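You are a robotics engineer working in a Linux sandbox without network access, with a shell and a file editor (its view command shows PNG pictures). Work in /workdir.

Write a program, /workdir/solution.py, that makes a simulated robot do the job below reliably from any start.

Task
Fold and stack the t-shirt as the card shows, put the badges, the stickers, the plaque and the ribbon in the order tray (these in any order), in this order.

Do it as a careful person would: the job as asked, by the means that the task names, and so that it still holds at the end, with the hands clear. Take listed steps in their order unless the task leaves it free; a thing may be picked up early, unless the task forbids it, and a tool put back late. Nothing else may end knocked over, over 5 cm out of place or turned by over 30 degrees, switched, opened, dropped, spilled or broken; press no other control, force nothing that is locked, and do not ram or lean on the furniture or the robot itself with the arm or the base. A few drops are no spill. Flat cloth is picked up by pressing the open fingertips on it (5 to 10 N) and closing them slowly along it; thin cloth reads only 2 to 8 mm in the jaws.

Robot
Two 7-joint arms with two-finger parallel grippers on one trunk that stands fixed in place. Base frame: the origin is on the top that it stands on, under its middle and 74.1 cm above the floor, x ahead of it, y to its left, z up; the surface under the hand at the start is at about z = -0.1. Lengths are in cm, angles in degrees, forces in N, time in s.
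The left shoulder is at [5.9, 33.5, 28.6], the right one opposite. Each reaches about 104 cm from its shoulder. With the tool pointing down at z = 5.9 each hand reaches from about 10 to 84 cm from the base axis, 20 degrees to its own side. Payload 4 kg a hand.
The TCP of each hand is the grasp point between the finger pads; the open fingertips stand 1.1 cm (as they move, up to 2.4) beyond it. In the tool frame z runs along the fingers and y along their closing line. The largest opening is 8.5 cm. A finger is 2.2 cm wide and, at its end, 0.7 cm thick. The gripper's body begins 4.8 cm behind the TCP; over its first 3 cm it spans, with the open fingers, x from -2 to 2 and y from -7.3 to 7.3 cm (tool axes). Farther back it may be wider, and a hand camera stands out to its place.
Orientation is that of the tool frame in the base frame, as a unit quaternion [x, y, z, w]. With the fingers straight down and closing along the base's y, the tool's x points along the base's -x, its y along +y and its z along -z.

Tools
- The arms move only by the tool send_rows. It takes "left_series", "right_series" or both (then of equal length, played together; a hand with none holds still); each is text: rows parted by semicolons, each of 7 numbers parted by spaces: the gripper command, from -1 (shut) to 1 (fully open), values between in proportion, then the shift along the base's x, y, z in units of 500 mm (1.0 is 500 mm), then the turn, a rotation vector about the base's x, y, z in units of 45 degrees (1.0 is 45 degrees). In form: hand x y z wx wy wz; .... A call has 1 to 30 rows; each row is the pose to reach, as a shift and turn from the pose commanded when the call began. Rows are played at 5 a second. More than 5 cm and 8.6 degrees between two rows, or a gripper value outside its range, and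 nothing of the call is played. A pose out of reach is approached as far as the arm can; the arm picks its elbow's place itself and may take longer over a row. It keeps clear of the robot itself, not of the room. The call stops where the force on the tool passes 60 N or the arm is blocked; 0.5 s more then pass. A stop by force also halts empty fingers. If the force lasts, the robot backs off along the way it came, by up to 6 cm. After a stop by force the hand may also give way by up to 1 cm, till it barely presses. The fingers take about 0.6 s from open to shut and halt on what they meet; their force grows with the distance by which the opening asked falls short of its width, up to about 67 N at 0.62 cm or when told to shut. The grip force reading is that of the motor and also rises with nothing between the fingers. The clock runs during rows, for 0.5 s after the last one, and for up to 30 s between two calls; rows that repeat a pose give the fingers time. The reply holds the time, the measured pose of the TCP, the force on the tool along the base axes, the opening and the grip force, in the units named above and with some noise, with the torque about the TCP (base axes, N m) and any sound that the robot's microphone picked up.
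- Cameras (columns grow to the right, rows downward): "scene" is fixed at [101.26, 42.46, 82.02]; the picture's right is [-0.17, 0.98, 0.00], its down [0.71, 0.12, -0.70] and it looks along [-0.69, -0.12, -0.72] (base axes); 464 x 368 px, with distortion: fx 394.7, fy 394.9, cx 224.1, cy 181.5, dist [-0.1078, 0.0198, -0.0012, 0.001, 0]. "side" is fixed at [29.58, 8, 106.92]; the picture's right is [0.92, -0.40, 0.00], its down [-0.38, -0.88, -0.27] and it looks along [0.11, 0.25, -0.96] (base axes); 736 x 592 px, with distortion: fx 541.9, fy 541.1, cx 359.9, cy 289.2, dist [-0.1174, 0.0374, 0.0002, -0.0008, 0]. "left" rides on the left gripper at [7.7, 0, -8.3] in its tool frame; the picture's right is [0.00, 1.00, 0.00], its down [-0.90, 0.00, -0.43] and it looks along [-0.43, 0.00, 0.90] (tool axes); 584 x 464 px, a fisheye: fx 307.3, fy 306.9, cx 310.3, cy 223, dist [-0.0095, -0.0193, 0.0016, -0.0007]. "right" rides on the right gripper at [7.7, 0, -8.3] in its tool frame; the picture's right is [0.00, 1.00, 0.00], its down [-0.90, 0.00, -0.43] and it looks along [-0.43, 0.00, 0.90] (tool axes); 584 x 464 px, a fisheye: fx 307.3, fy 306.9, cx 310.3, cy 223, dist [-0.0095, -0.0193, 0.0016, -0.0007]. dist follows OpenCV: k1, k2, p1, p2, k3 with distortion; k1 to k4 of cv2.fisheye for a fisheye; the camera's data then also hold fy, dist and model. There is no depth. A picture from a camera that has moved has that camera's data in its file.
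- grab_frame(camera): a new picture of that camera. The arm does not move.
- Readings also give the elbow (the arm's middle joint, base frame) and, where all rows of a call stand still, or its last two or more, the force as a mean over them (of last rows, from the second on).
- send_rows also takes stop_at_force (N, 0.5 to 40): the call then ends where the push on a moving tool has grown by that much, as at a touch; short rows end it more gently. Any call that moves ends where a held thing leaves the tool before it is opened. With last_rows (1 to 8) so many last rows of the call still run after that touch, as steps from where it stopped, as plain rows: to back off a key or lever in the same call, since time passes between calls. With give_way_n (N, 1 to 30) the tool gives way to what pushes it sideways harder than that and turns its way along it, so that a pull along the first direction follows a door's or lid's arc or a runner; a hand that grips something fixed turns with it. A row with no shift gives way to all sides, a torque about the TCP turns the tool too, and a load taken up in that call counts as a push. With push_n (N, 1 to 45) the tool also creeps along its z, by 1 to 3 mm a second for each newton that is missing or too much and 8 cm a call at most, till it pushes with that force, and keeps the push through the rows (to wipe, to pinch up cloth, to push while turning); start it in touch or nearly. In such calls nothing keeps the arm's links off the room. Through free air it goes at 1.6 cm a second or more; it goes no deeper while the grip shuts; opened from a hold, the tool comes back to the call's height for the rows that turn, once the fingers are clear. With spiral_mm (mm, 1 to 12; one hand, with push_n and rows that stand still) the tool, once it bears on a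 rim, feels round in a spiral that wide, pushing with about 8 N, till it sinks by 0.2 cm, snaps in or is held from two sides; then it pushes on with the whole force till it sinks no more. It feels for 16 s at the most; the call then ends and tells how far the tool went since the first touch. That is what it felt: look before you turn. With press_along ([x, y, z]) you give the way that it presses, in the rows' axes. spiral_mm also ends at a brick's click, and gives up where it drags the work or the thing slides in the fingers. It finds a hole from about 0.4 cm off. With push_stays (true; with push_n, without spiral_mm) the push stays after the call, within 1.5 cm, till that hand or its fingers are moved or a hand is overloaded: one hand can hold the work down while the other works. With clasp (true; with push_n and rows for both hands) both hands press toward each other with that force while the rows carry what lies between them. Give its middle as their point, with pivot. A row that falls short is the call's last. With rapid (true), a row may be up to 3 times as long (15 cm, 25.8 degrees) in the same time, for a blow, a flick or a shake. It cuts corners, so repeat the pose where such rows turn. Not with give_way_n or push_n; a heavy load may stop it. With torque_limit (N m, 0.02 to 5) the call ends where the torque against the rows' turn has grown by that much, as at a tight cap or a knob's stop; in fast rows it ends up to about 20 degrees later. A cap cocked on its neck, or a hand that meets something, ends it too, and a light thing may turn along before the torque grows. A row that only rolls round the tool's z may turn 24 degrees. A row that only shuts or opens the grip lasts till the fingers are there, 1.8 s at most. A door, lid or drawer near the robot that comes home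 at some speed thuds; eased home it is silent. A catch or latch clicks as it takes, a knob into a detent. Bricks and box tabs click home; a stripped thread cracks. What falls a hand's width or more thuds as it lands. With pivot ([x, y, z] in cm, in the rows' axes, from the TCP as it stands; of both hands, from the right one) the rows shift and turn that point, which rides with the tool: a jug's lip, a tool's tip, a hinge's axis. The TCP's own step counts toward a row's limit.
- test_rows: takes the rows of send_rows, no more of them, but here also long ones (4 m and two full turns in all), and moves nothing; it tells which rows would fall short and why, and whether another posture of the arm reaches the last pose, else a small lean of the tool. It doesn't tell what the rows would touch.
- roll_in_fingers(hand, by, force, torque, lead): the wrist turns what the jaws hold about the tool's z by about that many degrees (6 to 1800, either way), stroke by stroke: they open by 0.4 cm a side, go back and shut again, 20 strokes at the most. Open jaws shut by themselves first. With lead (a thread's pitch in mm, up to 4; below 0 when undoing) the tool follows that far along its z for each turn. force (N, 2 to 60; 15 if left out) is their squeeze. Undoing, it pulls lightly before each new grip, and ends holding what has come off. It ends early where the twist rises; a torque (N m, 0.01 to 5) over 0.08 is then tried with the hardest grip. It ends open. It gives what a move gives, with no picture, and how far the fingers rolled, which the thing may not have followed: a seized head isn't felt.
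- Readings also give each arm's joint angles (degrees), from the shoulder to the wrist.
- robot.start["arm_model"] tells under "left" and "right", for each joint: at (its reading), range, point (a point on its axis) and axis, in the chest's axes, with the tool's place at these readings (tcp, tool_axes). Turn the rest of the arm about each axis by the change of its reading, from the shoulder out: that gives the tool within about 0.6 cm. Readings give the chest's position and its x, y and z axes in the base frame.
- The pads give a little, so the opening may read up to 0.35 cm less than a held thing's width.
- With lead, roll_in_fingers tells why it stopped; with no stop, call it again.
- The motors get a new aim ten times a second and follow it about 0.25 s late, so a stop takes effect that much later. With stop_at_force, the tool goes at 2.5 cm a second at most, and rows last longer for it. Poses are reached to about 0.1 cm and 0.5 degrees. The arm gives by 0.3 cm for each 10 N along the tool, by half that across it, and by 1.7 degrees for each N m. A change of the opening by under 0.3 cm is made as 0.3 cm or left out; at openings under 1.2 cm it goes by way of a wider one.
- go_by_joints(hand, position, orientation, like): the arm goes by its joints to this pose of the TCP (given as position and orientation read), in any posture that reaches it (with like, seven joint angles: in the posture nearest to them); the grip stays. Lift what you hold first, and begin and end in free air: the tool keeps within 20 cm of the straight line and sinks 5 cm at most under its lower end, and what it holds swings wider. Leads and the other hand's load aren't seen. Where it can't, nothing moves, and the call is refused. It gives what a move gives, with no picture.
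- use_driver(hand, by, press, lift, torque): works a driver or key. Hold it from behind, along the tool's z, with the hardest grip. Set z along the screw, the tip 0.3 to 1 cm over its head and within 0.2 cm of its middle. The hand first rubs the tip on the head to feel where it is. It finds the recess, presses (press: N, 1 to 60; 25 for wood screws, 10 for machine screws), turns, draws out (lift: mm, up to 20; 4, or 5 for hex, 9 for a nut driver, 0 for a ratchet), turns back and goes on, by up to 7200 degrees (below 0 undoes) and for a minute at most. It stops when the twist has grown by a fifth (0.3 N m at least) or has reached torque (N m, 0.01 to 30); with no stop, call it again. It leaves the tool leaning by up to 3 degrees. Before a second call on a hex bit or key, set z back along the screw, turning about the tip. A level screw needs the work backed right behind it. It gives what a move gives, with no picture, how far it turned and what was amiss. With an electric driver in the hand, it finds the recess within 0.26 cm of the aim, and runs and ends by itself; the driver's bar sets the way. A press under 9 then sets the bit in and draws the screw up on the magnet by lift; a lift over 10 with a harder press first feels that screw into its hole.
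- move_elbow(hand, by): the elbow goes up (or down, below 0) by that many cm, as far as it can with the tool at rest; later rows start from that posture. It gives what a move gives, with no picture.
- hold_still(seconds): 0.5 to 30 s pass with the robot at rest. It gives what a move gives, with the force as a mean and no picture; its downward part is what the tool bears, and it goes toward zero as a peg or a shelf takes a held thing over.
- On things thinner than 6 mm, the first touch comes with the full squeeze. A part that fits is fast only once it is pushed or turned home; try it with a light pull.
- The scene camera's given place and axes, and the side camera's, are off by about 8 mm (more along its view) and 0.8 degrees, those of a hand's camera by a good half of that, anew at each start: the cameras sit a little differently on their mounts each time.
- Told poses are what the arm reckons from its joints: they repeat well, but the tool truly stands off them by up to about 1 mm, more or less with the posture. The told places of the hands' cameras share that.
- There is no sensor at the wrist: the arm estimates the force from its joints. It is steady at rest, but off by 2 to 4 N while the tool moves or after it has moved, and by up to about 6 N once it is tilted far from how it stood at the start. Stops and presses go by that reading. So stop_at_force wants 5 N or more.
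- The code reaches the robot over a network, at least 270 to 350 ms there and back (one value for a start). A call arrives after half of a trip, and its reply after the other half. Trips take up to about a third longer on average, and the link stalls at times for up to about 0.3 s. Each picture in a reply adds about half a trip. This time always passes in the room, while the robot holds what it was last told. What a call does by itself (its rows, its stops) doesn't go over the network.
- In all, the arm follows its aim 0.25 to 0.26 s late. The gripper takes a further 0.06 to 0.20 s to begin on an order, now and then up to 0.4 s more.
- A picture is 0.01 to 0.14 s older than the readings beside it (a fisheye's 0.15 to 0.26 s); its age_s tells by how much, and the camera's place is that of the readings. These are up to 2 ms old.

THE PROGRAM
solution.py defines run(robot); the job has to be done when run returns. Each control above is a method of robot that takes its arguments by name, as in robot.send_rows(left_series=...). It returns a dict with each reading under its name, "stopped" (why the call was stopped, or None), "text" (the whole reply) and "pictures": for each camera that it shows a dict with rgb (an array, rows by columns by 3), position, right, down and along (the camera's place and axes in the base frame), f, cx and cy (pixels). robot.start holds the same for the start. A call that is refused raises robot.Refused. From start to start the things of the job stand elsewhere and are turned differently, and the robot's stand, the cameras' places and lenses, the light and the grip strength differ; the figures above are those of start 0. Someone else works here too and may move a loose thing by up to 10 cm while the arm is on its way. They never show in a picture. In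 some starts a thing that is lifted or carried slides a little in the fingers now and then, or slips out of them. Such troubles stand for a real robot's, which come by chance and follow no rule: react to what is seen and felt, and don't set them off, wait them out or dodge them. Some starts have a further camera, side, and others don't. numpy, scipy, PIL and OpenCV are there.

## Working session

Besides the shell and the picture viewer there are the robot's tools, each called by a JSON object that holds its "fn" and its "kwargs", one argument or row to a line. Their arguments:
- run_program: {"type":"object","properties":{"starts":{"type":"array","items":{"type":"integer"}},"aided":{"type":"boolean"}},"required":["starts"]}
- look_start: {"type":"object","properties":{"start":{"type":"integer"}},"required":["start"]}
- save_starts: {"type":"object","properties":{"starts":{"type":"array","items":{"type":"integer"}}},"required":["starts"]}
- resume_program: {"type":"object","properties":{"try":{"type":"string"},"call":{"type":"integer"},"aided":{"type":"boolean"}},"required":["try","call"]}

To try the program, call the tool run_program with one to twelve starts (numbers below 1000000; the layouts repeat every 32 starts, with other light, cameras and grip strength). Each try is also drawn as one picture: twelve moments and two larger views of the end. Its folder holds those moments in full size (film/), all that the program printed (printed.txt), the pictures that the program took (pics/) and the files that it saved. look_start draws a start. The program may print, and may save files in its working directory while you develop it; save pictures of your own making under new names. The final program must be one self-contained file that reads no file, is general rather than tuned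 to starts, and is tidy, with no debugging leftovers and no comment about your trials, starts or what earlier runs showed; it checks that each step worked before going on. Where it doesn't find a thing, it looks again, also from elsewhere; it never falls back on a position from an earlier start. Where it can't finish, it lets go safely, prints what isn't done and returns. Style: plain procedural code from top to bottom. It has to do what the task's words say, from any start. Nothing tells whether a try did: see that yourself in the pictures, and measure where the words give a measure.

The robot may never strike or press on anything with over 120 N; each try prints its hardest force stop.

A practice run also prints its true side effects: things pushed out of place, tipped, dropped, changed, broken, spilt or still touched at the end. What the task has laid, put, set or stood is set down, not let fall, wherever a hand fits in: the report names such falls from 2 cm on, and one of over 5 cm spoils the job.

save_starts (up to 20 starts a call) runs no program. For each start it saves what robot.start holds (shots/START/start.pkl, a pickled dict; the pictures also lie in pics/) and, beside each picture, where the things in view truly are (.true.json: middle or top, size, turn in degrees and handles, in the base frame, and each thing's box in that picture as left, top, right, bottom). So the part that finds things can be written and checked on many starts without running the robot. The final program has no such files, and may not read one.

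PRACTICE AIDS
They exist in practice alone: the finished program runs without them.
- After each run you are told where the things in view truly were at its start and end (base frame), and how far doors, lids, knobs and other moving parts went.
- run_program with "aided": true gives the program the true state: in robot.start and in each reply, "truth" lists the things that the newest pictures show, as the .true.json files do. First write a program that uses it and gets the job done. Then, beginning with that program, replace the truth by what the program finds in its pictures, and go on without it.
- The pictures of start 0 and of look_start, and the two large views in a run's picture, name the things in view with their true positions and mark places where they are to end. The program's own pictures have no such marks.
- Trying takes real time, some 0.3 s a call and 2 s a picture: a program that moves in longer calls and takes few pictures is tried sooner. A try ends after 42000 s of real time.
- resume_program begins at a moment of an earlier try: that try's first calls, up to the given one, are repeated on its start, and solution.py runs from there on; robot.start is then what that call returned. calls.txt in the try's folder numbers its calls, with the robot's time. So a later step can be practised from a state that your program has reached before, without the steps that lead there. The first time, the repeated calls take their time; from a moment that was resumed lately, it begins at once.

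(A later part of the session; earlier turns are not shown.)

```bash
cd /workdir/dev; cat p1.py
```

```text
"""Folds the t-shirt, lays it on its pile and then puts the four small things into the order tray.

Lengths are in cm and angles in degrees, in the base frame. A pose is the 4 x 4 matrix of the tool's axes
at the point between the shut fingertips.
"""
import contextlib
import itertools

import cv2
import numpy as np
from scipy import ndimage, optimize
from scipy.spatial import cKDTree
from scipy.spatial.transform import Rotation

HANDS = ("left", "right")
UP = np.array([0.0, 0.0, 1.0])
TCP_TO_TIP = 2.4
FULLY_OPEN = 8.5
HOVER = 13.0

# Balls (x, y, z, radius) that cover a hand, in the tool's axes, and the radii of all balls of an arm.
HAND_BALLS = np.array([
    [0, 0, -2.8, 1.7], [0, 3.7, -7.5, 2.7], [0, -3.7, -7.5, 2.7], [0, 0, -12, 4.7], [0, 0, -17.5, 4.2],
    [0, 0, -22.5, 4.2], [0, 0, -27.5, 4.3], [6.9, 0, -11.3, 2.8], [5.2, 2.2, -18, 3.0], [5.2, -2.2, -18, 3.0]])
RADII = np.r_[4.9, 4.9, 4.9, 4.9, 5.3, 5.3, 4.8, 4.6, 4.4, 4.3, 4.6, 4.6, HAND_BALLS[:, 3]]
MARGIN = 3.0
UNWORKABLE = 50  # the cost of a stroke in which an arm touches something
LIMIT_MARGINS = np.array([20, 12, 20, 8, 20, 8, 14])

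arms = {}
now = {"joints": {}, "pose": {}, "opening": dict.fromkeys(HANDS, FULLY_OPEN), "loaded": set()}
room = {}


class Trouble(Exception):
    """A step did not go as planned."""


def unit(v):
    return v / np.linalg.norm(v, axis=-1, keepdims=True)


def heading(v):
    return np.degrees(np.arctan2(v[..., 1], v[..., 0]))


def toward(angle):
    angle = np.radians(angle)
    return np.stack([np.cos(angle), np.sin(angle), 0 * angle], -1)


def wrap(angle):
    return (angle + 180) % 360 - 180


def other(hand):
    return "left" if hand == "right" else "right"


def right_of(direction):
    return np.cross(direction, UP)


def on_table(point, height=0.0):
    return point * [1, 1, 0] + UP * (room["table"] + height)


def pose_from(axes, place):
    return np.r_[np.c_[axes, place], [[0, 0, 0, 1]]]


# ---------------------------------------------------------------- the arms and what is in their way

def spheres(centres, radius, margin=MARGIN):
    """Obstacles are rows of x, y, z, radius and the gap that an arm should keep from them."""
    centres = np.asarray(centres, float)
    sizes = [np.broadcast_to(size, centres.shape[:-1])[..., None] for size in (radius, margin)]
    return np.concatenate([centres] + sizes, -1)


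def half_space(point, normal, margin=MARGIN):
    return spheres([point - 1e5 * normal], 1e5, margin)


def read_arms(start):
    chest, turn = np.array(start["chest position"]), np.array(start["chest axes"])
    fixed = [spheres([[0, 0, 1], [0, 0, 6], [-7, 0, 6]], [5.0, 4.4, 5.0], 2.0), spheres(np.linspace([-1, 0, 9], [-22, 0, 92], 22), 2.3)]
    for hand in HANDS:
        model = start["arm_model"][hand]
        points, axes = chest + model["point"] @ turn, unit(model["axis"] @ turn)
        twists = np.zeros((7, 4, 4))
        twists[:, :3, :3] = np.cross(np.eye(3), axes[:, None])
        twists[:, :3, 3] = np.cross(points, axes)
        tool_axes = Rotation.from_matrix((model["tool_axes"] @ turn).T).as_matrix()
        tip = chest + model["tcp"] @ turn + TCP_TO_TIP * tool_axes[:, 2]
        shoulder, elbow, wrist = points[1::2]
        balls = np.r_[shoulder + np.outer([0.37, 0.53, 0.68, 0.83], elbow - shoulder), elbow + np.outer([-2.3, 2.3], axes[3]),
                      elbow + np.outer([0.22, 0.42, 0.62, 0.81], wrist - elbow), wrist + np.outer([-1.7, 1.7], axes[5]),
                      tip + HAND_BALLS[:, :3] @ tool_axes.T]
        foot = points[0] * [1, 1, 0]
        fixed += [spheres(foot + np.outer([2, 7, 12, 17, 22], UP), 4.9), spheres([foot + UP * shoulder[2]], 7.5)]
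        arms[hand] = {"at": np.array(model["at"]), "range": np.array(model["range"]).T, "twists": twists, "foot": foot,
                      "sense": np.sign(axes[0, 2]), "tool": pose_from(tool_axes, tip), "balls": np.c_[balls, np.ones(len(balls))],
                      "links": np.r_[1, 2, 2, 2, 2, 2, 3, 3, 4, 4, 4, 4, [6] * len(HAND_BALLS)]}
    room.update(table=0.0, obstacles={"robot": np.concatenate(fixed)})


def forward(hand, joints):
    """Poses and ball centres for an array (..., 7) of joint angles."""
    arm = arms[hand]
    angles = np.radians(joints - arm["at"])[..., None, None]
    links = np.eye(4) + np.sin(angles) * arm["twists"] + (1 - np.cos(angles)) * (arm["twists"] @ arm["twists"])
    for k in range(1, 7):
        links[..., k, :, :] = links[..., k - 1, :, :] @ links[..., k, :, :]
    return links[..., 6, :, :] @ arm["tool"], np.einsum("...bij,bj->...bi", links[..., arm["links"], :3, :], arm["balls"])


def nearest(balls, others=None, floor=0.0):
    """The obstacle that each ball comes nearest to: the room, the table raised by floor, or the other arm's balls."""
    around = np.concatenate(list(room["obstacles"].values()) + [half_space(on_table(UP, floor), UP, 1.0)])
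    around = np.broadcast_to(around, balls.shape[:-2] + around.shape)
    if others is not None:
        around = np.concatenate([around, spheres(np.broadcast_to(others, balls.shape), RADII)], -2)
    centres = np.swapaxes(around[..., :3], -1, -2)
    distance = np.sqrt(np.abs((balls ** 2).sum(-1)[..., None] + (centres ** 2).sum(-2)[..., None, :] - 2 * balls @ centres))
    leeway = (distance - RADII[:, None] - around[..., None, :, 3]) / around[..., None, :, 4]
    return np.take_along_axis(around, leeway.argmin(-1)[..., None], -2)


def closeness(balls, near):
    """For each ball: 0 with the wished gap to its obstacle or more, 1 where they touch."""
    return np.maximum(1 - (np.linalg.norm(balls - near[..., :3], axis=-1) - RADII - near[..., 3]) / near[..., 4], 0)


def tightness(hand, joints, other_joints, floor=0.0):
    balls = forward(hand, joints)[1]
    return closeness(balls, nearest(balls, forward(other(hand), other_joints)[1], floor)).max(-1)


# ---------------------------------------------------------------- planning strokes

def station(tip, closing, lean=0 * UP, twist=40, tilt=35, level=False):
    """A row of a track: the fingertips' place, the heading of the jaws' closing line, the way that the wrist should
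    lean (a vector, in degrees), how many degrees each may easily be off, and whether the closing line must keep its slope."""
    return np.r_[tip, closing, lean[:2], 57 / twist, 57 / tilt, 30 * level]


def fill_in(tracks):
    """Adds stations to tracks of equal length until they lie close. Also returns the indices of the given ones."""
    tracks = np.array(tracks)
    change = np.diff(tracks, axis=1)
    steps = np.maximum(np.linalg.norm(change[..., :3], axis=-1) / 14, np.linalg.norm(change[..., 3:6], axis=-1) / 35)
    marks = np.r_[0, np.cumsum(np.floor(steps.max(0)) + 1)].astype(int)
    blend = np.array([np.interp(np.arange(marks[-1] + 1), marks, row) for row in np.eye(len(marks))])
    return blend.T @ tracks, marks


def halved(series):
    """Series (tries, stations, values) with a further station in the middle of each step."""
    doubled = np.repeat(series, 2, axis=1)
    return (doubled[:, 1:] + doubled[:, :-1]) / 2


def wished_axes(track):
    """The tool's x and z axes that a track asks for."""
    flat = track.reshape(-1, track.shape[-1])
    lean = Rotation.from_rotvec(np.c_[-flat[:, 5], flat[:, 4], 0 * flat[:, 0]], degrees=True)
    return [lean.apply(axis).reshape(track.shape[:-1] + (3,)) for axis in (toward(flat[:, 3] + 90), -UP)]


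def first_guesses(hand, track):
    """Pairs of a track, with the jaws either way round, and rough joint angles, for each winding of the wrist."""
    reach = (track[:, :3] - arms[hand]["foot"]) * [1, 1, 0]
    far = np.interp(np.linalg.norm(reach, axis=1), [55, 75], [0, 1])
    reach[:, 0] += far * np.maximum(40 - reach[:, 0], 0)  # a long reach passes in front of the other arm
    bearing = np.degrees(np.unwrap(np.radians(heading(reach))))
    guesses = []
    for half_turns in range(-5, 6):
        turned = track + 180 * half_turns * np.eye(9)[3]
        roll = turned[:, 3] + 90 - bearing
        if abs(roll.max() + roll.min()) / 2 < 165:
            joints = [0, 25, 0, 95, 0, 55, 0] + np.outer(far, [0, 35, 0, -50, 0, 0, 0])
            joints[:, [0, 6]] = arms[hand]["sense"] * np.c_[bearing, roll]
            guesses.append((turned, joints))
    return guesses


def improve(hand, track, joints, others, stride):
    """One Gauss-Newton step on joint angles (tries, stations, 7). Returns them and each try's cost before the step.
    From station to station the joints change as little as they can, because that is how the arm follows rows."""
    nudged = joints + 0.01 * np.eye(8, 7, -1)[:, None, None]
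    poses, balls = forward(hand, nudged)
    poses = poses[..., :3, :]
    x, z = wished_axes(track)
    low, high = arms[hand]["range"]
    misfit = np.concatenate([
        4 * (poses[..., 3] - track[..., :3]), (poses[..., 0] - x) * track[..., 6:7], (poses[..., 2] - z) * track[..., 7:8],
        (poses[..., 2, 1:2] - np.cross(z, x)[..., 2:]) * track[..., 8:], 5 * closeness(balls, nearest(balls[0], others)) ** 1.5,
        5 * np.maximum(1 - np.minimum(nudged - low, high - nudged) / LIMIT_MARGINS, 0) ** 1.5,
        nudged[..., [2, 4]] / 120, np.maximum(1 - nudged[..., [3, 5]] / [35, 15], 0) * [3, 1]], -1)
    slopes = np.moveaxis(misfit[1:] - misfit[0], 0, -2) / 0.01
    motion = np.moveaxis((poses[1:] - poses[0]) * [30, 30, 30, 1], 0, 2).reshape(joints.shape + (12,))
    swivel = np.linalg.eigh(motion @ np.swapaxes(motion, -1, -2))[1][..., 0]
    swivel = unit(swivel[:, 1:] + swivel[:, :-1] * np.sign((swivel[:, 1:] * swivel[:, :-1]).sum(-1))[..., None])
    springs = np.eye(7) / 70 ** 2 + swivel[..., None] * swivel[..., None, :] / np.clip(stride / 3, 0.4, 2) ** 2
    tries, count = joints.shape[:2]
    steps, chain = np.diff(joints, axis=1), np.diff(np.eye(count), axis=0)
    pulls = (springs @ steps[..., None])[..., 0]
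    stiffness = np.einsum("kmn,tkij->tminj", chain[:, :, None] * chain[:, None], springs, optimize=True)
    for k in range(count):
        stiffness[:, k, :, k] += slopes[:, k] @ np.swapaxes(slopes[:, k], -1, -2) + np.eye(7) * 0.02 / stride
    gradient = (slopes @ misfit[0][..., None])[..., 0] + chain.T @ pulls
    change = np.linalg.solve(stiffness.reshape(tries, 7 * count, -1), gradient.reshape(tries, -1, 1)).reshape(joints.shape)
    cost = (misfit[0] ** 2).sum(-1)
    cost[:, 1:] += (pulls * steps).sum(-1)
    return joints - change / np.maximum(np.abs(change).max(-1, keepdims=True) / stride, 1), cost.max(1)


def plan(tracks, hands=HANDS, finely=True):
    """Plans a stroke along one track, or along two at once, with whichever hands suit best.
    Returns its cost and, for each hand, which track it takes, its joint angles and its poses."""
    tracks, marks = fill_in(tracks)
    alone = {}
    for hand in hands:
        guesses = [(k,) + guess for k, track in enumerate(tracks) for guess in first_guesses(hand, track)]
        index, turned, joints = (np.array(column) for column in zip(*guesses))
        upright = forward(other(hand), np.zeros(7))[1]
        for stride in np.geomspace(12, 5, 14):
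            joints, cost = improve(hand, turned, joints, upright, stride)
        alone[hand] = [(hand,) + option for option in zip(cost, index, turned, joints)]
    if len(tracks) == 1:
        teams = [(option,) for hand in hands for option in alone[hand]]
        extra = [np.abs(team[0][4][0] - now["joints"][team[0][0]]).max() / 400 for team in teams]
    else:
        teams = [(a, b) for a in alone["left"] for b in alone["right"] if a[2] != b[2]]
        extra = [4 * (tightness("left", a[4], b[4]) ** 2).mean() for a, b in teams]
    order = np.argsort([sum(min(option[1], 15 + np.log1p(option[1])) for option in team) + more for team, more in zip(teams, extra)])
    teams = [teams[k] for k in order[:3 if len(tracks) == 2 else 1]]
    members = {options[0][0]: options for options in zip(*teams)}
    turned, joints = ({h: np.array([option[k] for option in members[h]]) for h in members} for k in (3, 4))
    if finely:
        turned, joints, marks = {h: halved(turned[h]) for h in members}, {h: halved(joints[h]) for h in members}, 2 * marks
    cost = {}
    for stride in np.geomspace(12, 0.5, 8 * len(tracks)):
        for h in members:
            others = forward(other(h), joints[other(h)])[1] if len(tracks) == 2 else None
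            joints[h], cost[h] = improve(h, turned[h], joints[h], others, stride)
    if finely:
        passing = {h: forward(h, halved(halved(joints[h])))[1] for h in members}
        for h, balls in passing.items():
            tight = closeness(balls, nearest(balls, passing.get(other(h)))).max((1, 2))
            cost[h] = np.maximum(cost[h], UNWORKABLE * tight ** 5)
    best = np.argmin(sum(cost.values()))
    stroke = {"cost": max(c[best] for c in cost.values()), "marks": marks, "index": {}, "joints": {}, "poses": {}}
    for h in members:
        poses = forward(h, joints[h][best])[0]
        poses[:, :3, 3] = turned[h][best, :, :3]
        stroke["index"][h], stroke["joints"][h], stroke["poses"][h] = int(members[h][best][2]), joints[h][best], poses
    return stroke


# ---------------------------------------------------------------- moving

def measured_pose(hand):
    axes = Rotation.from_quat(now["reply"][hand + "_orientation"]).as_matrix()
    return pose_from(axes, now["reply"][hand + "_position"] + TCP_TO_TIP * axes[:, 2])


def turn_between(a, b):
    return Rotation.from_matrix(b[..., :3, :3] @ a[:3, :3].T).as_rotvec(degrees=True)


def part_way(a, b, share):
    axes = Rotation.from_rotvec(share * turn_between(a, b), degrees=True).as_matrix() @ a[:3, :3]
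    return pose_from(axes, a[:3, 3] + share * (b - a)[:3, 3])


def shifted(pose, by):
    return pose_from(pose[:3, :3], pose[:3, 3] + by)


def take_in(reply, aims):
    """Notes a reply and the poses that are now commanded. Returns whether the hands reached their aims."""
    now["reply"] = reply
    arrived = not reply.get("stopped")
    for hand in HANDS:
        now["joints"][hand] = np.array(reply[hand + "_joint angles"], float)
        pose = measured_pose(hand)
        aim = aims.get(hand, now["pose"].get(hand, pose))
        off = max(np.linalg.norm(pose[:3, 3] - aim[:3, 3]), np.linalg.norm(turn_between(pose, aim)) / 3)
        now["pose"][hand] = aim if off < 0.9 and not reply.get("stopped") else pose
        arrived = arrived and off < 2
    return arrived


def move(robot, ways, pace=4.6, **options):
    """Takes one or both hands through equally long lists of (pose, opening), at most pace cm a row."""
    tcp = lambda poses: poses[..., :3, 3] - TCP_TO_TIP * poses[..., :3, 2]
    rows = {h: [(now["pose"][h], now["opening"][h])] for h in ways}
    legs = list(zip(*ways.values()))
    for ends, most in zip(legs, np.broadcast_to(pace, len(legs))):
        starts = [rows[h][-1] for h in ways]
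        steps = 1 + int(max(max(np.linalg.norm(tcp(b[0]) - tcp(a[0])) / most, np.linalg.norm(turn_between(a[0], b[0])) / 7.9)
                            for a, b in zip(starts, ends)))
        for h, (a, was), (b, opening) in zip(ways, starts, ends):
            rows[h] += [(part_way(a, b, share), was + share * (opening - was)) for share in np.arange(1, steps + 1) / steps]
    for first in range(1, len(rows[next(iter(ways))]), 30):
        series, aims = {}, {}
        for h in ways:
            poses, openings = (np.array(column) for column in zip(*rows[h][first:first + 30]))
            table = np.c_[np.clip(2 * openings / FULLY_OPEN - 1, -1, 1), (tcp(poses) - tcp(now["pose"][h])) / 50,
                          turn_between(now["pose"][h], poses) / 45]
            series[h + "_series"] = ";".join(" ".join(f"{value:.5f}" for value in row) for row in table)
            aims[h], now["opening"][h] = poses[-1], openings[-1]
        if not take_in(robot.send_rows(**series, **options), aims):
            if now["reply"]["stopped"] and "stop_at_force" in options:
                return
            raise Trouble(now["reply"]["stopped"] or "an arm fell short of its aim")


def move_past(robot, ways, pace=4.6):
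    """Like move, but a step that the arms cannot quite reach is left out, unless it is the last."""
    while True:
        try:
            return move(robot, ways, pace)
        except Trouble:
            gaps = sum(np.array([np.linalg.norm((pose - now["pose"][h])[:3, 3]) for pose, _ in way]) for h, way in ways.items())
            ways = {h: way[np.argmin(gaps) + 1:] for h, way in ways.items()}
            if now["reply"]["stopped"] or not any(ways.values()):
                raise


def find_route(hand, start, goal, other_joints):
    """Corners of a free way through the joint angles, well above the table; None where none is found.
    Two trees of free ways grow from both ends toward the same random aims until they meet."""
    along = lambda a, b: tightness(hand, np.linspace(a, b, 30), other_joints, HOVER - 1.5)
    direct = along(start, goal)
    if direct[-1] > 0.95:
        return None
    if direct.max() < max(direct[0] + 0.1, direct[-1] + 0.1, 0.3):
        return [goal]
    dice, (low, high) = np.random.default_rng(0), arms[hand]["range"]
    trees = [[([end], max(tight + 0.1, 0.3))] for end, tight in ((start, direct[0]), (goal, direct[-1]))]
    for spread in np.linspace(0.5, 2, 120):
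        shares = (dice.uniform(-0.5, 1.5, (10, 1)) + 0.4 * dice.normal(size=(10, 7))).clip(0, 1)
        stray = spread * dice.normal(size=(10, 7)) * dice.uniform(size=(10, 1)) * [30, 25, 15, 25, 15, 25, 30]
        aims, arrived = np.clip(start + shares * (goal - start) + stray, low + 12, high - 12), [{}, {}]
        for tree, ways in zip(trees, arrived):
            tips = np.array([way[-1] for way, _ in tree])
            nearby = np.linalg.norm((tips[:, None] - aims) * [4, 4, 3, 3, 2, 2, 1], axis=-1).argmin(0)
            for k, tight in enumerate(along(tips[nearby], aims).T):
                way, allowed = tree[nearby[k]]
                free = np.argmax(np.r_[tight, np.inf] > allowed)
                if free == len(tight):
                    ways[k] = way + [aims[k]]
                    tree.append((ways[k], np.clip(tight[-1] + 0.1, 0.3, allowed)))
                elif free > 3:
                    tree.append((way + [way[-1] + (aims[k] - way[-1]) * 0.7 * free / len(tight)], allowed))
        routes = [way + arrived[1][k][-2::-1] for k, way in arrived[0].items() if k in arrived[1]]
        if routes:
            route = min(routes, key=lambda way: np.abs(np.diff(way, axis=0)).max(1).sum())
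            for k in range(len(route) - 2, 0, -1):
                if along(route[k - 1], route[k + 1]).max() < 0.3:
                    del route[k]
            return route[1:]
    return None


def go(robot, hand, joints, splits=2):
    """Takes an arm straight through its joint angles. Where the robot declines that: in halves, and at last by rows."""
    pose = forward(hand, joints)[0]
    try:
        reply = robot.go_by_joints(hand=hand, position=(pose[:3, 3] - TCP_TO_TIP * pose[:3, 2]).tolist(),
                                   orientation=Rotation.from_matrix(pose[:3, :3]).as_quat().tolist(), like=joints.tolist())
    except robot.Refused:
        if splits:
            for part in ((now["joints"][hand] + joints) / 2, joints):
                go(robot, hand, part, splits - 1)
        else:
            move(robot, {hand: [(step, now["opening"][hand]) for step in forward(hand, np.linspace(now["joints"][hand], joints, 5))[0][1:]]})
        return
    if not take_in(reply, {hand: pose}):
        raise Trouble(reply["stopped"] or "an arm fell short of its aim")


def parking(hand, busy, away_from):
    """Joint angles at which an arm is clear of the other arm's (busy) and out of the view down on a place."""
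    here = now["joints"][hand]
    bent = [(-12, 128, 64), (5, 112, 63), (-8, 100, 88), (22, 92, 66), (-25, 100, 100)]
    options = np.array([here] + [[turn, a, 0, b, 0, c, roll] for turn in range(-130, 131, 13) for a, b, c in bent
                                 for roll in (np.clip(here[6], -120, 120), 0)])
    balls, others = forward(hand, options)[1], forward(other(hand), busy)[1]
    apart = (np.linalg.norm(balls[:, :, None] - others.reshape(-1, 3), axis=-1) - RADII[:, None] - np.tile(RADII, len(busy))).min((1, 2))
    tight = closeness(balls, nearest(balls, None, HOVER - 1.5) * [1, 1, 1, 1, 2]).max(1)
    over = np.linalg.norm((balls - away_from)[:, 10:, :2], axis=-1).min(1)
    passing = forward(hand, np.linspace(here, options, 6))[1]
    barred = closeness(passing, nearest(passing)).max((0, 2))
    cost = 100 * tight ** 2 + 2 * barred ** 2 + 5 * np.maximum(8 - apart, 0) + np.maximum(32 - over, 0) + np.abs(options - here).max(1) / 20
    return options[np.argmin(cost)]


def travel(robot, goals):
    """Takes empty hands through free air to their goals (joint angles), one after the other."""
    goals = [(h, joints) for h, joints in goals.items() if np.abs(joints - now["joints"][h]).max() > 0.5]
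    orders = list(itertools.permutations(goals))
    if len(goals) == 2:
        orders += [(None,) + order for order in orders]
    for order in orders:
        at, legs = dict(now["joints"]), []
        for step in order:
            if step is None:
                first, goal = order[1]
                step = other(first), parking(other(first), np.linspace(at[first], goal, 6), forward(first, goal)[0][:3, 3])
            route = find_route(step[0], at[step[0]], step[1], at[other(step[0])])
            if route is None:
                break
            at[step[0]] = step[1]
            legs += [(step[0], corner) for corner in route]
        else:
            for hand, corner in legs:
                go(robot, hand, corner)
            return
    raise Trouble("there is no free way for the arms")


def get_ready(robot, stroke, keep_in_view=None):
    """Brings the hands to where a stroke begins; a hand that has no part in it moves out of the way."""
    if stroke["cost"] > UNWORKABLE:
        raise Trouble("the arms cannot reach there")
    goals = {h: joints[0] for h, joints in stroke["joints"].items()}
    if len(goals) == 1:
        (hand, joints), = stroke["joints"].items()
        place = stroke["poses"][hand][0, :3, 3] if keep_in_view is None else keep_in_view
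        goals = {other(hand): parking(other(hand), joints, place), **goals}
    travel(robot, goals)
```

```bash
cd /workdir/dev; cat p2.py p3.py
```

```text
# ---------------------------------------------------------------- seeing

# A colour is a hue, how far it may be off, and the least saturation.
GREEN, BLUE, SUNNY = (132, 36, 0.26), (219, 22, 0.3), (40, 32, 0.35)
mounts = {hand: np.eye(4) for hand in HANDS}


def view_of(picture, hand):
    """A hand camera's picture with its colours evened out and a mask of what the robot itself does not hide."""
    f, cx, cy = picture["f"], picture["cx"], picture["cy"]
    rows, columns = np.indices(picture["rgb"].shape[:2])
    across, down = np.abs(columns - cx) / f, (rows - cy) / f
    fingers = down > np.where(across < 0.27, 0.52, np.maximum(0.1, 0.55 * across - 0.13)) * (now["opening"][hand] > 8)
    view = {"hand": hand, "lens": np.array([[f, 0, cx], [0, picture["fy"], cy], [0, 0, 1]]), "dist": np.array(picture["dist"], float),
            "told": pose_from(np.c_[picture["right"], picture["down"], picture["along"]], picture["position"]),
            "grey": cv2.cvtColor(picture["rgb"], cv2.COLOR_RGB2GRAY), "clear": np.uint8((np.hypot(across, down) < 1.02) & ~fingers)}
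    own, others = (spheres(forward(h, now["joints"][h])[1], RADII) for h in (hand, other(hand)))
    balls = np.r_[own[:-len(HAND_BALLS)], others, room["obstacles"]["robot"]]
    sizes = f * (balls[:, 3] + 1.5) / np.linalg.norm(balls[:, :3] - picture["position"], axis=1)
    for (column, row), size in zip(pixels_of(view, balls[:, :3]), sizes):
        cv2.circle(view["clear"], (int(column), int(row)), int(size), 0, -1)
    rgb = cv2.GaussianBlur(picture["rgb"].astype(np.float32), (0, 0), 0.7)
    for dull in (0.33, 0.2):
        plain = (view["clear"] > 0) & (cv2.cvtColor(rgb, cv2.COLOR_RGB2HSV)[..., 1] < dull)
        rgb *= 128 / np.median(np.r_[rgb[plain], [[128] * 3]], axis=0)
    view["hsv"] = cv2.cvtColor(rgb, cv2.COLOR_RGB2HSV)
    return view


def snap(robot, hand):
    return view_of(robot.grab_frame(camera=hand)["pictures"][hand], hand)


def pixels_of(view, points):
    camera = view["told"] @ mounts[view["hand"]]
    local = (points - camera[:3, 3]) @ camera[:3, :3]
    reach = np.linalg.norm(local[..., :2], axis=-1, keepdims=True) + 1e-9
    angle = np.arctan2(reach, local[..., 2:])
    bent = np.where(angle < 1.3, angle * np.polyval(np.r_[view["dist"][::-1], 1], angle ** 2), 100)
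    return local[..., :2] * bent / reach * view["lens"].diagonal()[:2] + view["lens"][:2, 2]


def coloured(view, colour):
    hue, saturation, value = cv2.split(view["hsv"])
    return (np.abs(wrap(hue - colour[0])) < colour[1]) & (saturation > colour[2]) & (value > 25)


def grid_about(middle, forwards, half, cell):
    """A level square of points; its first index runs along forwards, its second to the right of that."""
    steps = np.arange(-half, half, cell) + cell / 2
    return middle + steps[:, None, None] * forwards + steps[:, None] * right_of(forwards)


def shares(views, grid, colours):
    """For each colour, the share of the views that show it at each point; and which points are seen at all."""
    seen, shown = 0.0, 0.0
    for view in views:
        pixels = pixels_of(view, grid).astype(np.float32)
        sample = lambda mask: cv2.remap(np.float32(mask * view["clear"]), pixels, None, cv2.INTER_LINEAR)
        seen = seen + sample(np.ones(view["hsv"].shape[:2]))
        shown = shown + np.array([sample(coloured(view, colour)) for colour in colours])
    return shown / np.maximum(seen, max(len(views) / 4.5, 1)), seen > 0.99


def matched_rays(views):
    """For the marks that two views have in common: the numbers of both views and the rays in each camera's axes."""
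    sift, matcher, marks = cv2.SIFT_create(900, contrastThreshold=0.025), cv2.BFMatcher(), []
    for number, view in enumerate(views):
        keys, looks = sift.detectAndCompute(view["grey"], view["clear"])
        if len(keys) > 5:
            pixels = np.array([[key.pt for key in keys]]) - 0.25
            flat = cv2.fisheye.undistortPoints(pixels, view["lens"], view["dist"])[0]
            marks.append((number, unit(np.c_[flat, np.ones(len(flat))]), looks))
    numbers, rays = [], []
    for (i, rays_i, looks_i), (j, rays_j, looks_j) in itertools.combinations(marks, 2):
        for best, second in matcher.knnMatch(looks_i, looks_j, k=2):
            if best.distance < 0.75 * second.distance:
                numbers.append((i, j))
                rays.append((rays_i[best.queryIdx], rays_j[best.trainIdx]))
    if len(rays) < 50:
        raise Trouble("the pictures have too little in common")
    return np.array(numbers), np.array(rays)


def crossings(views, numbers, rays):
    """Where pairs of rays come closest, by what angle (radians) they miss, and whether they cross at a good angle."""
    cameras = np.array([view["told"] @ mounts[view["hand"]] for view in views])[numbers]
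    a, b = np.einsum("nkij,nkj->kni", cameras[..., :3, :3], rays)
    base, normal = cameras[:, 1, :3, 3] - cameras[:, 0, :3, 3], np.cross(a, b)
    sine = np.linalg.norm(normal, axis=1)
    depth_a, depth_b = ((np.cross(base, ray) * normal).sum(1) / sine ** 2 for ray in (b, a))
    miss = (base * normal).sum(1) / np.linalg.norm(np.c_[np.cross(base, a), np.cross(base, b)], axis=1)
    return cameras[:, 0, :3, 3] + depth_a[:, None] * a, miss, (np.minimum(depth_a, depth_b) > 12) & (sine > 0.12)


def calibrate(views):
    """Finds how the cameras truly sit on the hands. Returns the places of the marks that the views have in common."""
    numbers, rays = matched_rays(views)

    def misses(errors):
        for hand, error in zip(HANDS, errors.reshape(2, 6)):
            mounts[hand] = pose_from(Rotation.from_rotvec(error[:3], degrees=True).as_matrix(), error[3:])
        miss = crossings(views, numbers, rays)[1] / tolerance
        return np.r_[miss / np.hypot(1, miss), errors]

    errors = np.zeros(12)
    for tolerance in (0.02, 0.006, 0.002):
        errors = optimize.least_squares(misses, errors).x
    misses(errors)
    points, miss, sound = crossings(views, numbers, rays)
    return points[sound & (np.abs(miss) < 0.003)]


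# ---------------------------------------------------------------- finding the things

ITEMS = ("ribbon", "plaque", "stickers", "badges")  # by their hues, from purple through red to yellow
# For each thing: its colour, the least and the most area that it covers, and the height of its outline.
looks = {"shirt": (GREEN, 120, 2000, 0.4), "pile": (GREEN, 250, 900, 3.0), "tray": (BLUE, 200, 600, 3.1)}
things = {}
FOUR_SIDES, TWO_SIDES = (135, 45, -45, -135), (45, -45)


def patches(mask, grid):
    mask = cv2.morphologyEx(np.uint8(mask), cv2.MORPH_CLOSE, np.ones((3, 3)))
    return [grid[c[:, 0, 1], c[:, 0, 0]] for c in cv2.findContours(mask, cv2.RETR_EXTERNAL, cv2.CHAIN_APPROX_NONE)[0] if len(c) > 12]


def hull_of(outline):
    return cv2.convexHull(np.float32(outline[:, :2]))


def area_of(outline):
    return cv2.contourArea(hull_of(outline))


def distance_from(outline, points):
    """How far points lie outside the convex hull of an outline; below 0 inside."""
    corners = hull_of(outline)[:, 0]
    sides = unit(np.roll(corners, -1, 0) - corners)
    normals = np.c_[sides[:, 1], -sides[:, 0]]
    return (points[..., :2] @ normals.T - (normals * corners).sum(1)).max(-1)


def box_of(outline):
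    """Middle, direction of the long side, length and width of the tightest rectangle round an outline."""
    middle, sides, angle = cv2.minAreaRect(hull_of(outline))
    return on_table(np.r_[middle, 0]), toward(np.float64(angle + 90 * (sides[1] > sides[0]))), max(sides), min(sides)


def note_card(marks):
    """The card is the steep plane with the most marks. The arms keep off it and off whatever is behind it."""
    marks = marks[(marks[:, 2] > 3) & (marks[:, 2] < 45) & (np.linalg.norm(marks, axis=1) < 130)]
    if len(marks) < 60:
        return
    a, b, c = marks[np.random.default_rng(0).integers(len(marks), size=(3, 400))]
    normals = unit(np.cross(b - a, c - a) + 1e-9)
    within = (np.abs(marks @ normals.T - (normals * a).sum(1)) < 0.6) & (np.abs(normals[:, 2]) < 0.55)
    marks = marks[within[:, within.sum(0).argmax()]]
    if len(marks) < 60:
        return
    marks = marks[cKDTree(marks).query(marks, 3)[0][:, -1] < 4]
    middle = marks.mean(0)
    normal = np.linalg.svd(marks - middle, full_matrices=False)[2][2]
    back = unit(normal * [1, 1, 0]) * np.sign(normal[:2] @ middle[:2])
    side, slope = right_of(back), UP - back * normal[2] / (normal @ back)
    across = (marks - middle) @ side
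    foot = middle - slope * middle[2] + np.outer(np.linspace(across.min() - 2, across.max() + 2, 12), side)
    room["back"], room["card"] = back, np.r_[foot - 2.5 * back, foot + 20 * back]
    room["obstacles"]["card"] = spheres(np.concatenate([foot + slope * z + 2.5 * back for z in np.linspace(2, 28, 7)]), 3.2)
    room["obstacles"]["wall"] = half_space(foot[0] + 32 * slope, -back, 4.0)


def note_things(views):
    """Picks the things out of the patches of colour on which the views agree."""
    grid = grid_about(on_table(25 * toward(0), 1.8), toward(0), 95, 0.4)
    within_reach = np.min([np.linalg.norm(grid - arms[hand]["foot"], axis=-1) for hand in HANDS], 0) < 92
    searched = within_reach & ((grid - room["card"][0]) @ room["back"] < 18) & (distance_from(room["card"], grid) > 0)

    def sized(mask, least, most):
        return [p for p in patches(mask & searched, grid) if least < area_of(p) < most and box_of(p)[2] < 3.6 * box_of(p)[3]]

    hues = np.arange(258, 425, 6)
    green, blue, *bright = shares(views, grid, [GREEN, BLUE] + [(hue, 9, 0.4) for hue in hues])[0]
    cloth, trays = sized(green > 0.6, *looks["shirt"][1:3]), sized(blue > 0.6, *looks["tray"][1:3])
    squareness = lambda p: area_of(p) / np.prod(box_of(p)[2:])
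    if len(cloth) < 2 or not trays:
        return
    things["pile"], things["tray"] = max(cloth, key=squareness), max(trays, key=squareness)
    things["shirt"] = max((p for p in cloth if p is not things["pile"]), key=area_of)
    small, chosen = [], []
    for hue, share in zip(hues, bright):
        for patch in sized(share > 0.55, 7, 45) + sized(share > 0.8, 7, 45):
            outside = distance_from(patch, grid)
            if box_of(patch)[2] < 9 and share[outside < 0].max() > 0.85 and share[np.abs(outside - 3) < 1].mean() < 0.22:
                small.append((share[outside < 0].sum(), hue, patch))
    for _, hue, patch in sorted(small, key=lambda entry: -entry[0]):
        if all(distance_from(taken, patch.mean(0)) > 0.5 for taken in cloth + [entry[1] for entry in chosen]):
            chosen.append((hue, patch))
    chosen.sort(key=lambda entry: sum(distance_from(things[name], entry[1].mean(0)) for name in ("pile", "tray")))
    if len(chosen) >= len(ITEMS):
        for name, (hue, patch) in zip(ITEMS, sorted(chosen[:len(ITEMS)], key=lambda entry: entry[0])):
            things[name], looks[name] = patch, ((hue, 15, 0.3), 9, 60, 2.5)


def keep_off(names):
    """Makes the rims of these things obstacles for the arms."""
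    rims = [on_table(things[name][::max(round(len(things[name]) / box_of(things[name])[2]), 1)], 2.4) for name in names]
    room["obstacles"]["things"] = spheres(np.concatenate(rims + [np.zeros((0, 3))]), 0.9, 2.0)


def plan_round(spot, closing, rolls, hands=HANDS, leans=np.zeros((4, 2))):
    """A stroke that rolls a hand above a spot, so that its camera looks from several sides."""
    strokes = [plan([[station(spot, closing + way * roll, lean, twist=60, tilt=20) for roll, lean in zip(rolls, leans)]], hands) for way in (1, -1)]
    effort = lambda stroke: stroke["cost"] + sum(np.abs(joints[0] - now["joints"][h]).max() for h, joints in stroke["joints"].items()) / 300
    return min(strokes, key=effort)


def look_round(robot, stroke):
    (hand, poses), = stroke["poses"].items()
    views = [snap(robot, hand)]
    for start, end in zip(stroke["marks"], stroke["marks"][1:]):
        move(robot, {hand: [(pose, FULLY_OPEN) for pose in poses[start + 1:end + 1]]})
        views.append(snap(robot, hand))
    return views


def survey(robot):
    """Looks all round with both hands, from further places if need be."""
    views = [snap(robot, hand) for hand in HANDS]
    between = np.mean([now["pose"][hand][1, 3] for hand in HANDS])
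    for ahead, aside, height in ((30, between, 36), (36, between / 3, 42), (28, 1.4 * between, 42)):
        rounds = {}
        for hand, sign in zip(HANDS, (1, -1)):
            spot, leans = np.array([ahead, aside + 19 * sign, height]), np.array([[0, 0], [-14, 0], [0, 0], [-8, -10 * sign]])
            stroke = plan_round(spot, heading(spot - arms[hand]["foot"]) + 90, FOUR_SIDES, [hand], leans)
            if stroke["cost"] < 10:
                rounds[hand] = stroke
        travel(robot, {hand: stroke["joints"][hand][0] for hand, stroke in rounds.items()})
        for stroke in rounds.values():
            views += look_round(robot, stroke)
        note_card(calibrate(views))
        if "card" in room:
            note_things(views)
        if ITEMS[0] in things:
            things["shirt"] = trace(views, "shirt")[0]
            return
    raise Trouble("not all things of the job are to be seen")


def open_hands(robot, hands=HANDS):
    ways = {hand: [(now["pose"][hand], FULLY_OPEN)] for hand in hands if now["opening"][hand] < FULLY_OPEN}
    if ways:
        move(robot, ways)


def trace(views, name, height=None, reach=16):
    """A thing's outline near its last known place, or None; and whether all of it is seen."""
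    colour, least, most, usual = looks[name]
    last, _, length, _ = box_of(things[name])
    grid = grid_about(on_table(last, height or usual), toward(0), length / 2 + reach, 0.1 if name in ITEMS else 0.15)
    (share,), seen = shares(views, grid, [colour])
    found = [p for p in patches(share > min(0.5 + 0.03 * len(views), 0.75), grid) if least / 2 < area_of(p) < most]
    if name in ITEMS:
        found = [p for p in found if all(distance_from(things[n], p.mean(0)) > -0.5 for n in ITEMS + ("pile",) if n != name)]
    if not found:
        return None, False
    outline = min(found, key=lambda p: (np.linalg.norm(p.mean(0) - last) + 10) / area_of(p))
    rim = grid[seen & ~ndimage.binary_erosion(seen, iterations=2)]
    return outline, area_of(outline) > least and np.sum(cKDTree(rim).query(outline)[0] < 0.2) < 3


def look_at(robot, name, above, rolls=FOUR_SIDES, height=None):
    """Measures a thing's outline from above, with further looks until all of it is seen. Returns the views."""
    last, lengthwise, _, _ = box_of(things[name])
    views, aim = [], last
    open_hands(robot)
    for attempt in range(6):
        stroke = plan_round(on_table(aim, above), heading(lengthwise) + 45, rolls)
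        if stroke["cost"] < 20:
            get_ready(robot, stroke)
            views += look_round(robot, stroke)
        outline, whole = trace(views, name, height, 16 + 7 * attempt * (name in ITEMS)) if views else (None, False)
        if outline is None:
            views, aim, above = [], last + 10 * toward(137.0 * attempt), min(above + 6, 42)
        elif whole and np.linalg.norm(box_of(outline)[0] - aim) < above / 4 or attempt >= 2:
            things[name] = outline
            return views
        else:
            views, aim, rolls = [], box_of(outline)[0], FOUR_SIDES
    raise Trouble(f"the {name} cannot be found")


def has_moved(view, name, least_share):
    """Whether a view shows that a thing no longer lies where it was measured."""
    middle, _, length, _ = box_of(things[name])
    grid = grid_about(on_table(middle, looks[name][3]), toward(0), length / 2 + 4, 0.2)
    (shown,), seen = shares([view], grid, [(looks[name][0][0], 70 if name in ITEMS else 180, 0.15)])
    inside = seen & (distance_from(things[name], grid) < -0.3)
    return inside.sum() > 50 and shown[inside].mean() < least_share


def leeway_on_table(points):
    """How far points are from all that stands on the table, except the shirt. The table is known to reach
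    as far as things stand on it."""
    ring = toward(np.arange(0, 360, 30))
    standing = [things[name] for name in things if name != "shirt"] + [5.2 * ring] + [arms[h]["foot"] + 6.2 * ring for h in HANDS]
    axes = np.array([room["back"], -room["back"], right_of(room["back"]), -right_of(room["back"])])
    edges = (np.concatenate(standing + [room["card"][:12] + 6 * room["back"]]) @ axes.T).max(0)
    return np.min([(edges - points @ axes.T).min(-1) + 1] + [distance_from(p, points) for p in standing + [room["card"]]], 0)


def feel_table(robot):
    """Touches a bare spot near the shirt with shut fingers, to learn the table's height."""
    spots = grid_about(things["shirt"].mean(0), toward(0), 30, 2).reshape(-1, 3)
    bare = np.minimum(leeway_on_table(spots), distance_from(things["shirt"], spots))
    spot = spots[np.argmin(5 * np.maximum(9 - bare, 0) + np.linalg.norm(spots - 32 * toward(0), axis=1))]
    stroke = plan([[station(on_table(spot, height), 0, twist=200, tilt=5) for height in (HOVER + 3, 0)]])
    get_ready(robot, stroke)
    (hand, poses), = stroke["poses"].items()
    move(robot, {hand: [(shifted(poses[-1], 2 * UP), 0)]})
    move(robot, {hand: [(shifted(poses[-1], -2.5 * UP), 0)]}, pace=0.16, stop_at_force=7)
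    touched, pose, push = now["reply"]["stopped"], measured_pose(hand), now["reply"][hand + "_ft_force"][2]
    move(robot, {hand: [(shifted(pose, UP), 0), (poses[0], FULLY_OPEN)]})
    if not touched:
        raise Trouble("the table was not felt")
    room["table"] = pose[2, 3] - abs(pose[2, 0])
```

```bash
cd /workdir/dev; cat p5.py; grep -n "def press_on_stack" -A45 v27/p4.py; ls /workdir/runs | tail -30; ls /workdir/runs/031_start80
```

```text
# ---------------------------------------------------------------- the order tray

TIP_HEIGHT = 0.7
CARRY_HEIGHT = 4.7
# How an item is gripped: the grip force at which the fingers stop, and the step by which they shut.
CARTON_GRIP, FIRM_GRIP = (0.65, 0.04), (4.0, 0.14)


def finger_points(middle, closing, opening):
    """Points that cover both fingers, seen from above."""
    across, along = np.meshgrid([-1.1, 0, 1.1], np.outer([-1, 1], opening / 2 + np.array([0, 1.3])).ravel())
    return middle + along.reshape(-1, 1) * toward(closing) + across.reshape(-1, 1) * toward(closing + 90)


def grips_on(name):
    """Ways to grip an item, the roomiest first: the fingers' leeway, the heading of the closing line, the item's width."""
    middle, lengthwise, length, width = box_of(things[name])
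    is_round = area_of(things[name]) < 0.86 * length * width and length < 1.25 * width
    grips = []
    for turn in range(0, 180, 15) if is_round else (90, 0):
        closing = heading(lengthwise) + turn
        size = np.ptp(things[name] @ toward(closing))
        fingers = finger_points(middle, closing, size + 1)
        leeway = min(distance_from(things[n], fingers).min() for n in things if n != name)
        if size < FULLY_OPEN - 0.9:
            grips.append((min(leeway, 1.5 if is_round or turn else 0.1), closing, size))
    return sorted(grips, reverse=True)


def places_in_tray(name, closing, size, placed):
    """Pairs of a place and a turn at which the item and the fingers fit into the tray, with the most room left over first."""
    middle, lengthwise, length, width = box_of(things["tray"])
    lengthwise = lengthwise * np.sign(lengthwise @ (middle - room["card"].mean(0)))
    centre = box_of(things[name])[0]
    shape = np.r_[things[name][::6], finger_points(centre, closing, size + 0.4), [centre]] - centre
    spots = grid_about(middle, lengthwise, length / 2, 0.5).reshape(-1, 3)
    options = []
    for quarter in range(4):
        turn = wrap(heading(lengthwise) + 90 * quarter - closing)
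        covered = spots[:, None] + Rotation.from_euler("z", turn, degrees=True).apply(shape)
        leeway = np.min([-distance_from(things["tray"], covered) - 0.5] + [distance_from(things[n], covered) for n in placed], (0, 2))
        offsets = covered - middle
        costs = 20 * np.maximum(1.2 - leeway, 0) ** 2 - (offsets @ lengthwise).min(1) - 0.3 * (offsets @ right_of(lengthwise)).min(1)
        options.append((costs.min() + abs(turn) / 100, spots[np.argmin(costs)], turn))
    return sorted(options, key=lambda option: option[0])


def placing_track(place, closing):
    return [station(on_table(place, height), closing, twist=4, tilt=4) for height in (TIP_HEIGHT + CARRY_HEIGHT, TIP_HEIGHT, HOVER)]


def item_stroke(name, placed):
    """An item that stands beside the pile is first taken past it."""
    middle, options = box_of(things[name])[0], []
    past = middle + room["back"] * max(((things["pile"] - middle) @ room["back"]).max() + 3, 0)
    for leeway, closing, size in grips_on(name)[:4]:
        for cost, place, turn in places_in_tray(name, closing, size, placed)[:3]:
            stroke = plan([placing_track(middle, closing)[::-1] + placing_track(past, closing)[:1] + placing_track(place, closing + turn)])
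            stroke.update(size=size, opening=min(size + 1 + 2 * np.clip(leeway, 0, 0.6), FULLY_OPEN))
            options.append((stroke["cost"] + cost - 8 * leeway, stroke))
    if not options:
        raise Trouble(f"the {name} cannot be gripped")
    return min(options, key=lambda option: option[0])[1]


def grip_gently(robot, hand, size, force, step):
    """Shuts the fingers until they press with a force. Returns whether they hold something of the expected size.
    The gripper makes no change as small as one of these steps, so each goes by way of a wider opening."""
    for opening in np.arange(size, max(size - 1.8, 1.2), -step):
        move(robot, {hand: [(now["pose"][hand], opening + wider) for wider in (0.52, 0.52, 0, 0)]})
        if now["reply"][hand + "_gripper_force"] > force and robot.hold_still(seconds=0.5)[hand + "_gripper_force"] > 0.8 * force:
            now["loaded"].add(hand)
            return now["reply"][hand + "_width"] < size + 0.9
    return False

def lower(robot, hand, pose):
    """Lowers a held item until it bears on something. Returns whether it came down as far as the pose."""
    move(robot, {hand: [(shifted(pose, -0.5 * UP), now["opening"][hand])]}, pace=0.35, stop_at_force=6)
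    return now["pose"][hand][2, 3] < pose[2, 3] + 1.6


def let_go_and_rise(robot, hand):
    pose, loose = now["pose"][hand], min(max(now["reply"][hand + "_width"] + 0.9, 2), FULLY_OPEN)
    rise = max(room["table"] + HOVER - pose[2, 3], 1) * UP
    now["loaded"].discard(hand)
    move(robot, {hand: [(pose, loose)] * 3 + [(shifted(pose, rise / 3), loose), (shifted(pose, rise), loose)]}, pace=[1, 1, 1, 2, 4])


def free_hands(robot):
    """Sets down whatever the hands hold, opens them and raises them."""
    for hand in HANDS:
        pose = now["pose"][hand]
        if hand in now["loaded"] or (now["opening"][hand] == 0 and holding(hand)):
            lower(robot, hand, pose_from(pose[:3, :3], on_table(pose[:3, 3], TIP_HEIGHT)))
    for hand in HANDS:
        let_go_and_rise(robot, hand)


def put_in_tray(robot, name, placed, least_share):
    """One try at taking an item to a free place in the tray. It is put back if that place turns out not to be free."""
    stroke = item_stroke(name, placed)
    (hand, poses), = stroke["poses"].items()
    _, down, lifted, _, over, set_down, _ = stroke["marks"]
    get_ready(robot, stroke)
    move(robot, {hand: [(shifted(poses[down], 7.5 * UP), FULLY_OPEN)]})
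    if has_moved(snap(robot, hand), name, least_share):
        raise Trouble(f"the {name} has been moved")
    move(robot, {hand: [(shifted(poses[down], height * UP), stroke["opening"]) for height in (7.5, 7.5, 6, 4)]})
    move(robot, {hand: [(shifted(poses[down], -0.3 * UP), stroke["opening"])]}, stop_at_force=10)
    if now["reply"]["stopped"] or not grip_gently(robot, hand, stroke["size"], *(CARTON_GRIP if name == "badges" else FIRM_GRIP)):
        raise Trouble(f"the fingers missed the {name}")
    way = [(pose, now["opening"][hand]) for pose in poses[lifted:over + 1]]
    try:
        move(robot, {hand: way}, pace=2.5)
        if has_moved(snap(robot, hand), "tray", least_share) or not lower(robot, hand, poses[set_down]):
            move(robot, {hand: way[::-1]}, pace=2.5)
            lower(robot, hand, poses[down])
    finally:
        carried = now["pose"][hand] @ np.linalg.inv(poses[down])
        things[name] = things[name] @ carried[:3, :3].T + carried[:3, 3]
    let_go_and_rise(robot, hand)


def in_tray(name):
    return distance_from(things["tray"], things[name]).max() < 0.3


def fill_tray(robot):
    for name in ITEMS:
        look_at(robot, name, HOVER + 3)
    tried = []
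    for _ in range(3 * len(ITEMS)):
        look_at(robot, "tray", 24, TWO_SIDES)
        placed = [name for name in ITEMS if in_tray(name)]
        if len(placed) == len(ITEMS):
            return
        name = max((n for n in ITEMS[::-1] if n not in placed), key=lambda n: min(grips_on(n)[0][0], 0.6))
        try:
            tried.append(name)
            put_in_tray(robot, name, placed, 0.6 / tried.count(name))  # glare can hide much of a thing that has not moved
        except Trouble as trouble:
            print("Trying again:", trouble)
            free_hands(robot)
        look_at(robot, name, HOVER + 3)
    raise Trouble("not all things would go into the tray")
439:def press_on_stack(robot, pile, spots, openings):
440-    """Presses the fingertips on the stacked shirt. The finger nearer the fold holds the spot while the other moves.
441-    The jaws answer later than the arm, so they are given a head start."""
442-    forwards = pile["forwards"]
443-    spots = pile["fold"] + np.array(spots) @ [forwards, right_of(forwards)]
444-    tips = [on_table(spots[0], HOVER + 1)] + [spot + UP * (pile["height"] + up) for spot in spots for up in (6.3, 0.45, 6.3)]
445-    stroke = plan([[station(tip, heading(forwards), -5 * forwards, 10, 25, True) for tip in tips + [tips[-1] + 4 * UP]]], finely=False)
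446-    get_ready(robot, stroke)
447-    (hand, poses), = stroke["poses"].items()
448-    way = [(poses[0], openings[0])] * 3
449-    for above, down, after in poses[stroke["marks"][1:-1]].reshape(-1, 3, 4, 4):
450-        steps = [(above, openings[0]), (shifted(down, 2 * UP), openings[0])] + [(down, opening) for opening in openings] + [(after, openings[-1])]
451-        way += [seated(pose, opening, forwards * max(opening - 1, openings[0]) / 2) for pose, opening in steps]
452-    move(robot, {hand: way + [(poses[-1], FULLY_OPEN)]}, 3)
453-
454-
455-def neaten(robot, pile):
456-    """Draws the stacked shirt back if it overhangs, strokes its shoulders smooth and pats it down.
457-    Returns whether it ends face up and within the pile's edges."""
458-    off = look_at_stack(robot, pile)
459-    for _ in range(2):
460-        if off @ pile["forwards"] > 1.5:
461-            draw_back(robot, pile, off)
462-        press_on_stack(robot, pile, [(pile["length"] - 8, aside) for aside in (5.3, -5.3)], np.linspace(1.3, FULLY_OPEN, 13))
463-        press_on_stack(robot, pile, [(along, aside) for aside in (-5.5, 0, 5.5) for along in (7.7, 3.3)], [FULLY_OPEN] * 2)
464-        off = look_at_stack(robot, pile)
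465-        if off @ pile["forwards"] < 2:
466-            break
467-    return np.linalg.norm(off) < 2.5 and distance_from(pile["outline"], things["pile"]).max() < 2.5
029_start1
029_start27
029_start33
029_start37
029_start449
029_start5
030_start1
030_start37
030_start385
030_start41
030_start449
030_start5
030_start60
030_start89
031_start100
031_start106
031_start108
031_start115
031_start121
031_start124
031_start395
031_start66
031_start73
031_start80
031_start85
031_start92
032_start80
033_start80
034_start80
035_start80
calls.txt
film
film.png
k00_lay1.png
k01_lay2.png
k02_side.png
k03_side.png
k04_hem.png
k05_end.png
k06_end.png
kept.pkl
l_lift5.png
log.txt
pics
printed.txt
r_lift5.png
solution.py
```

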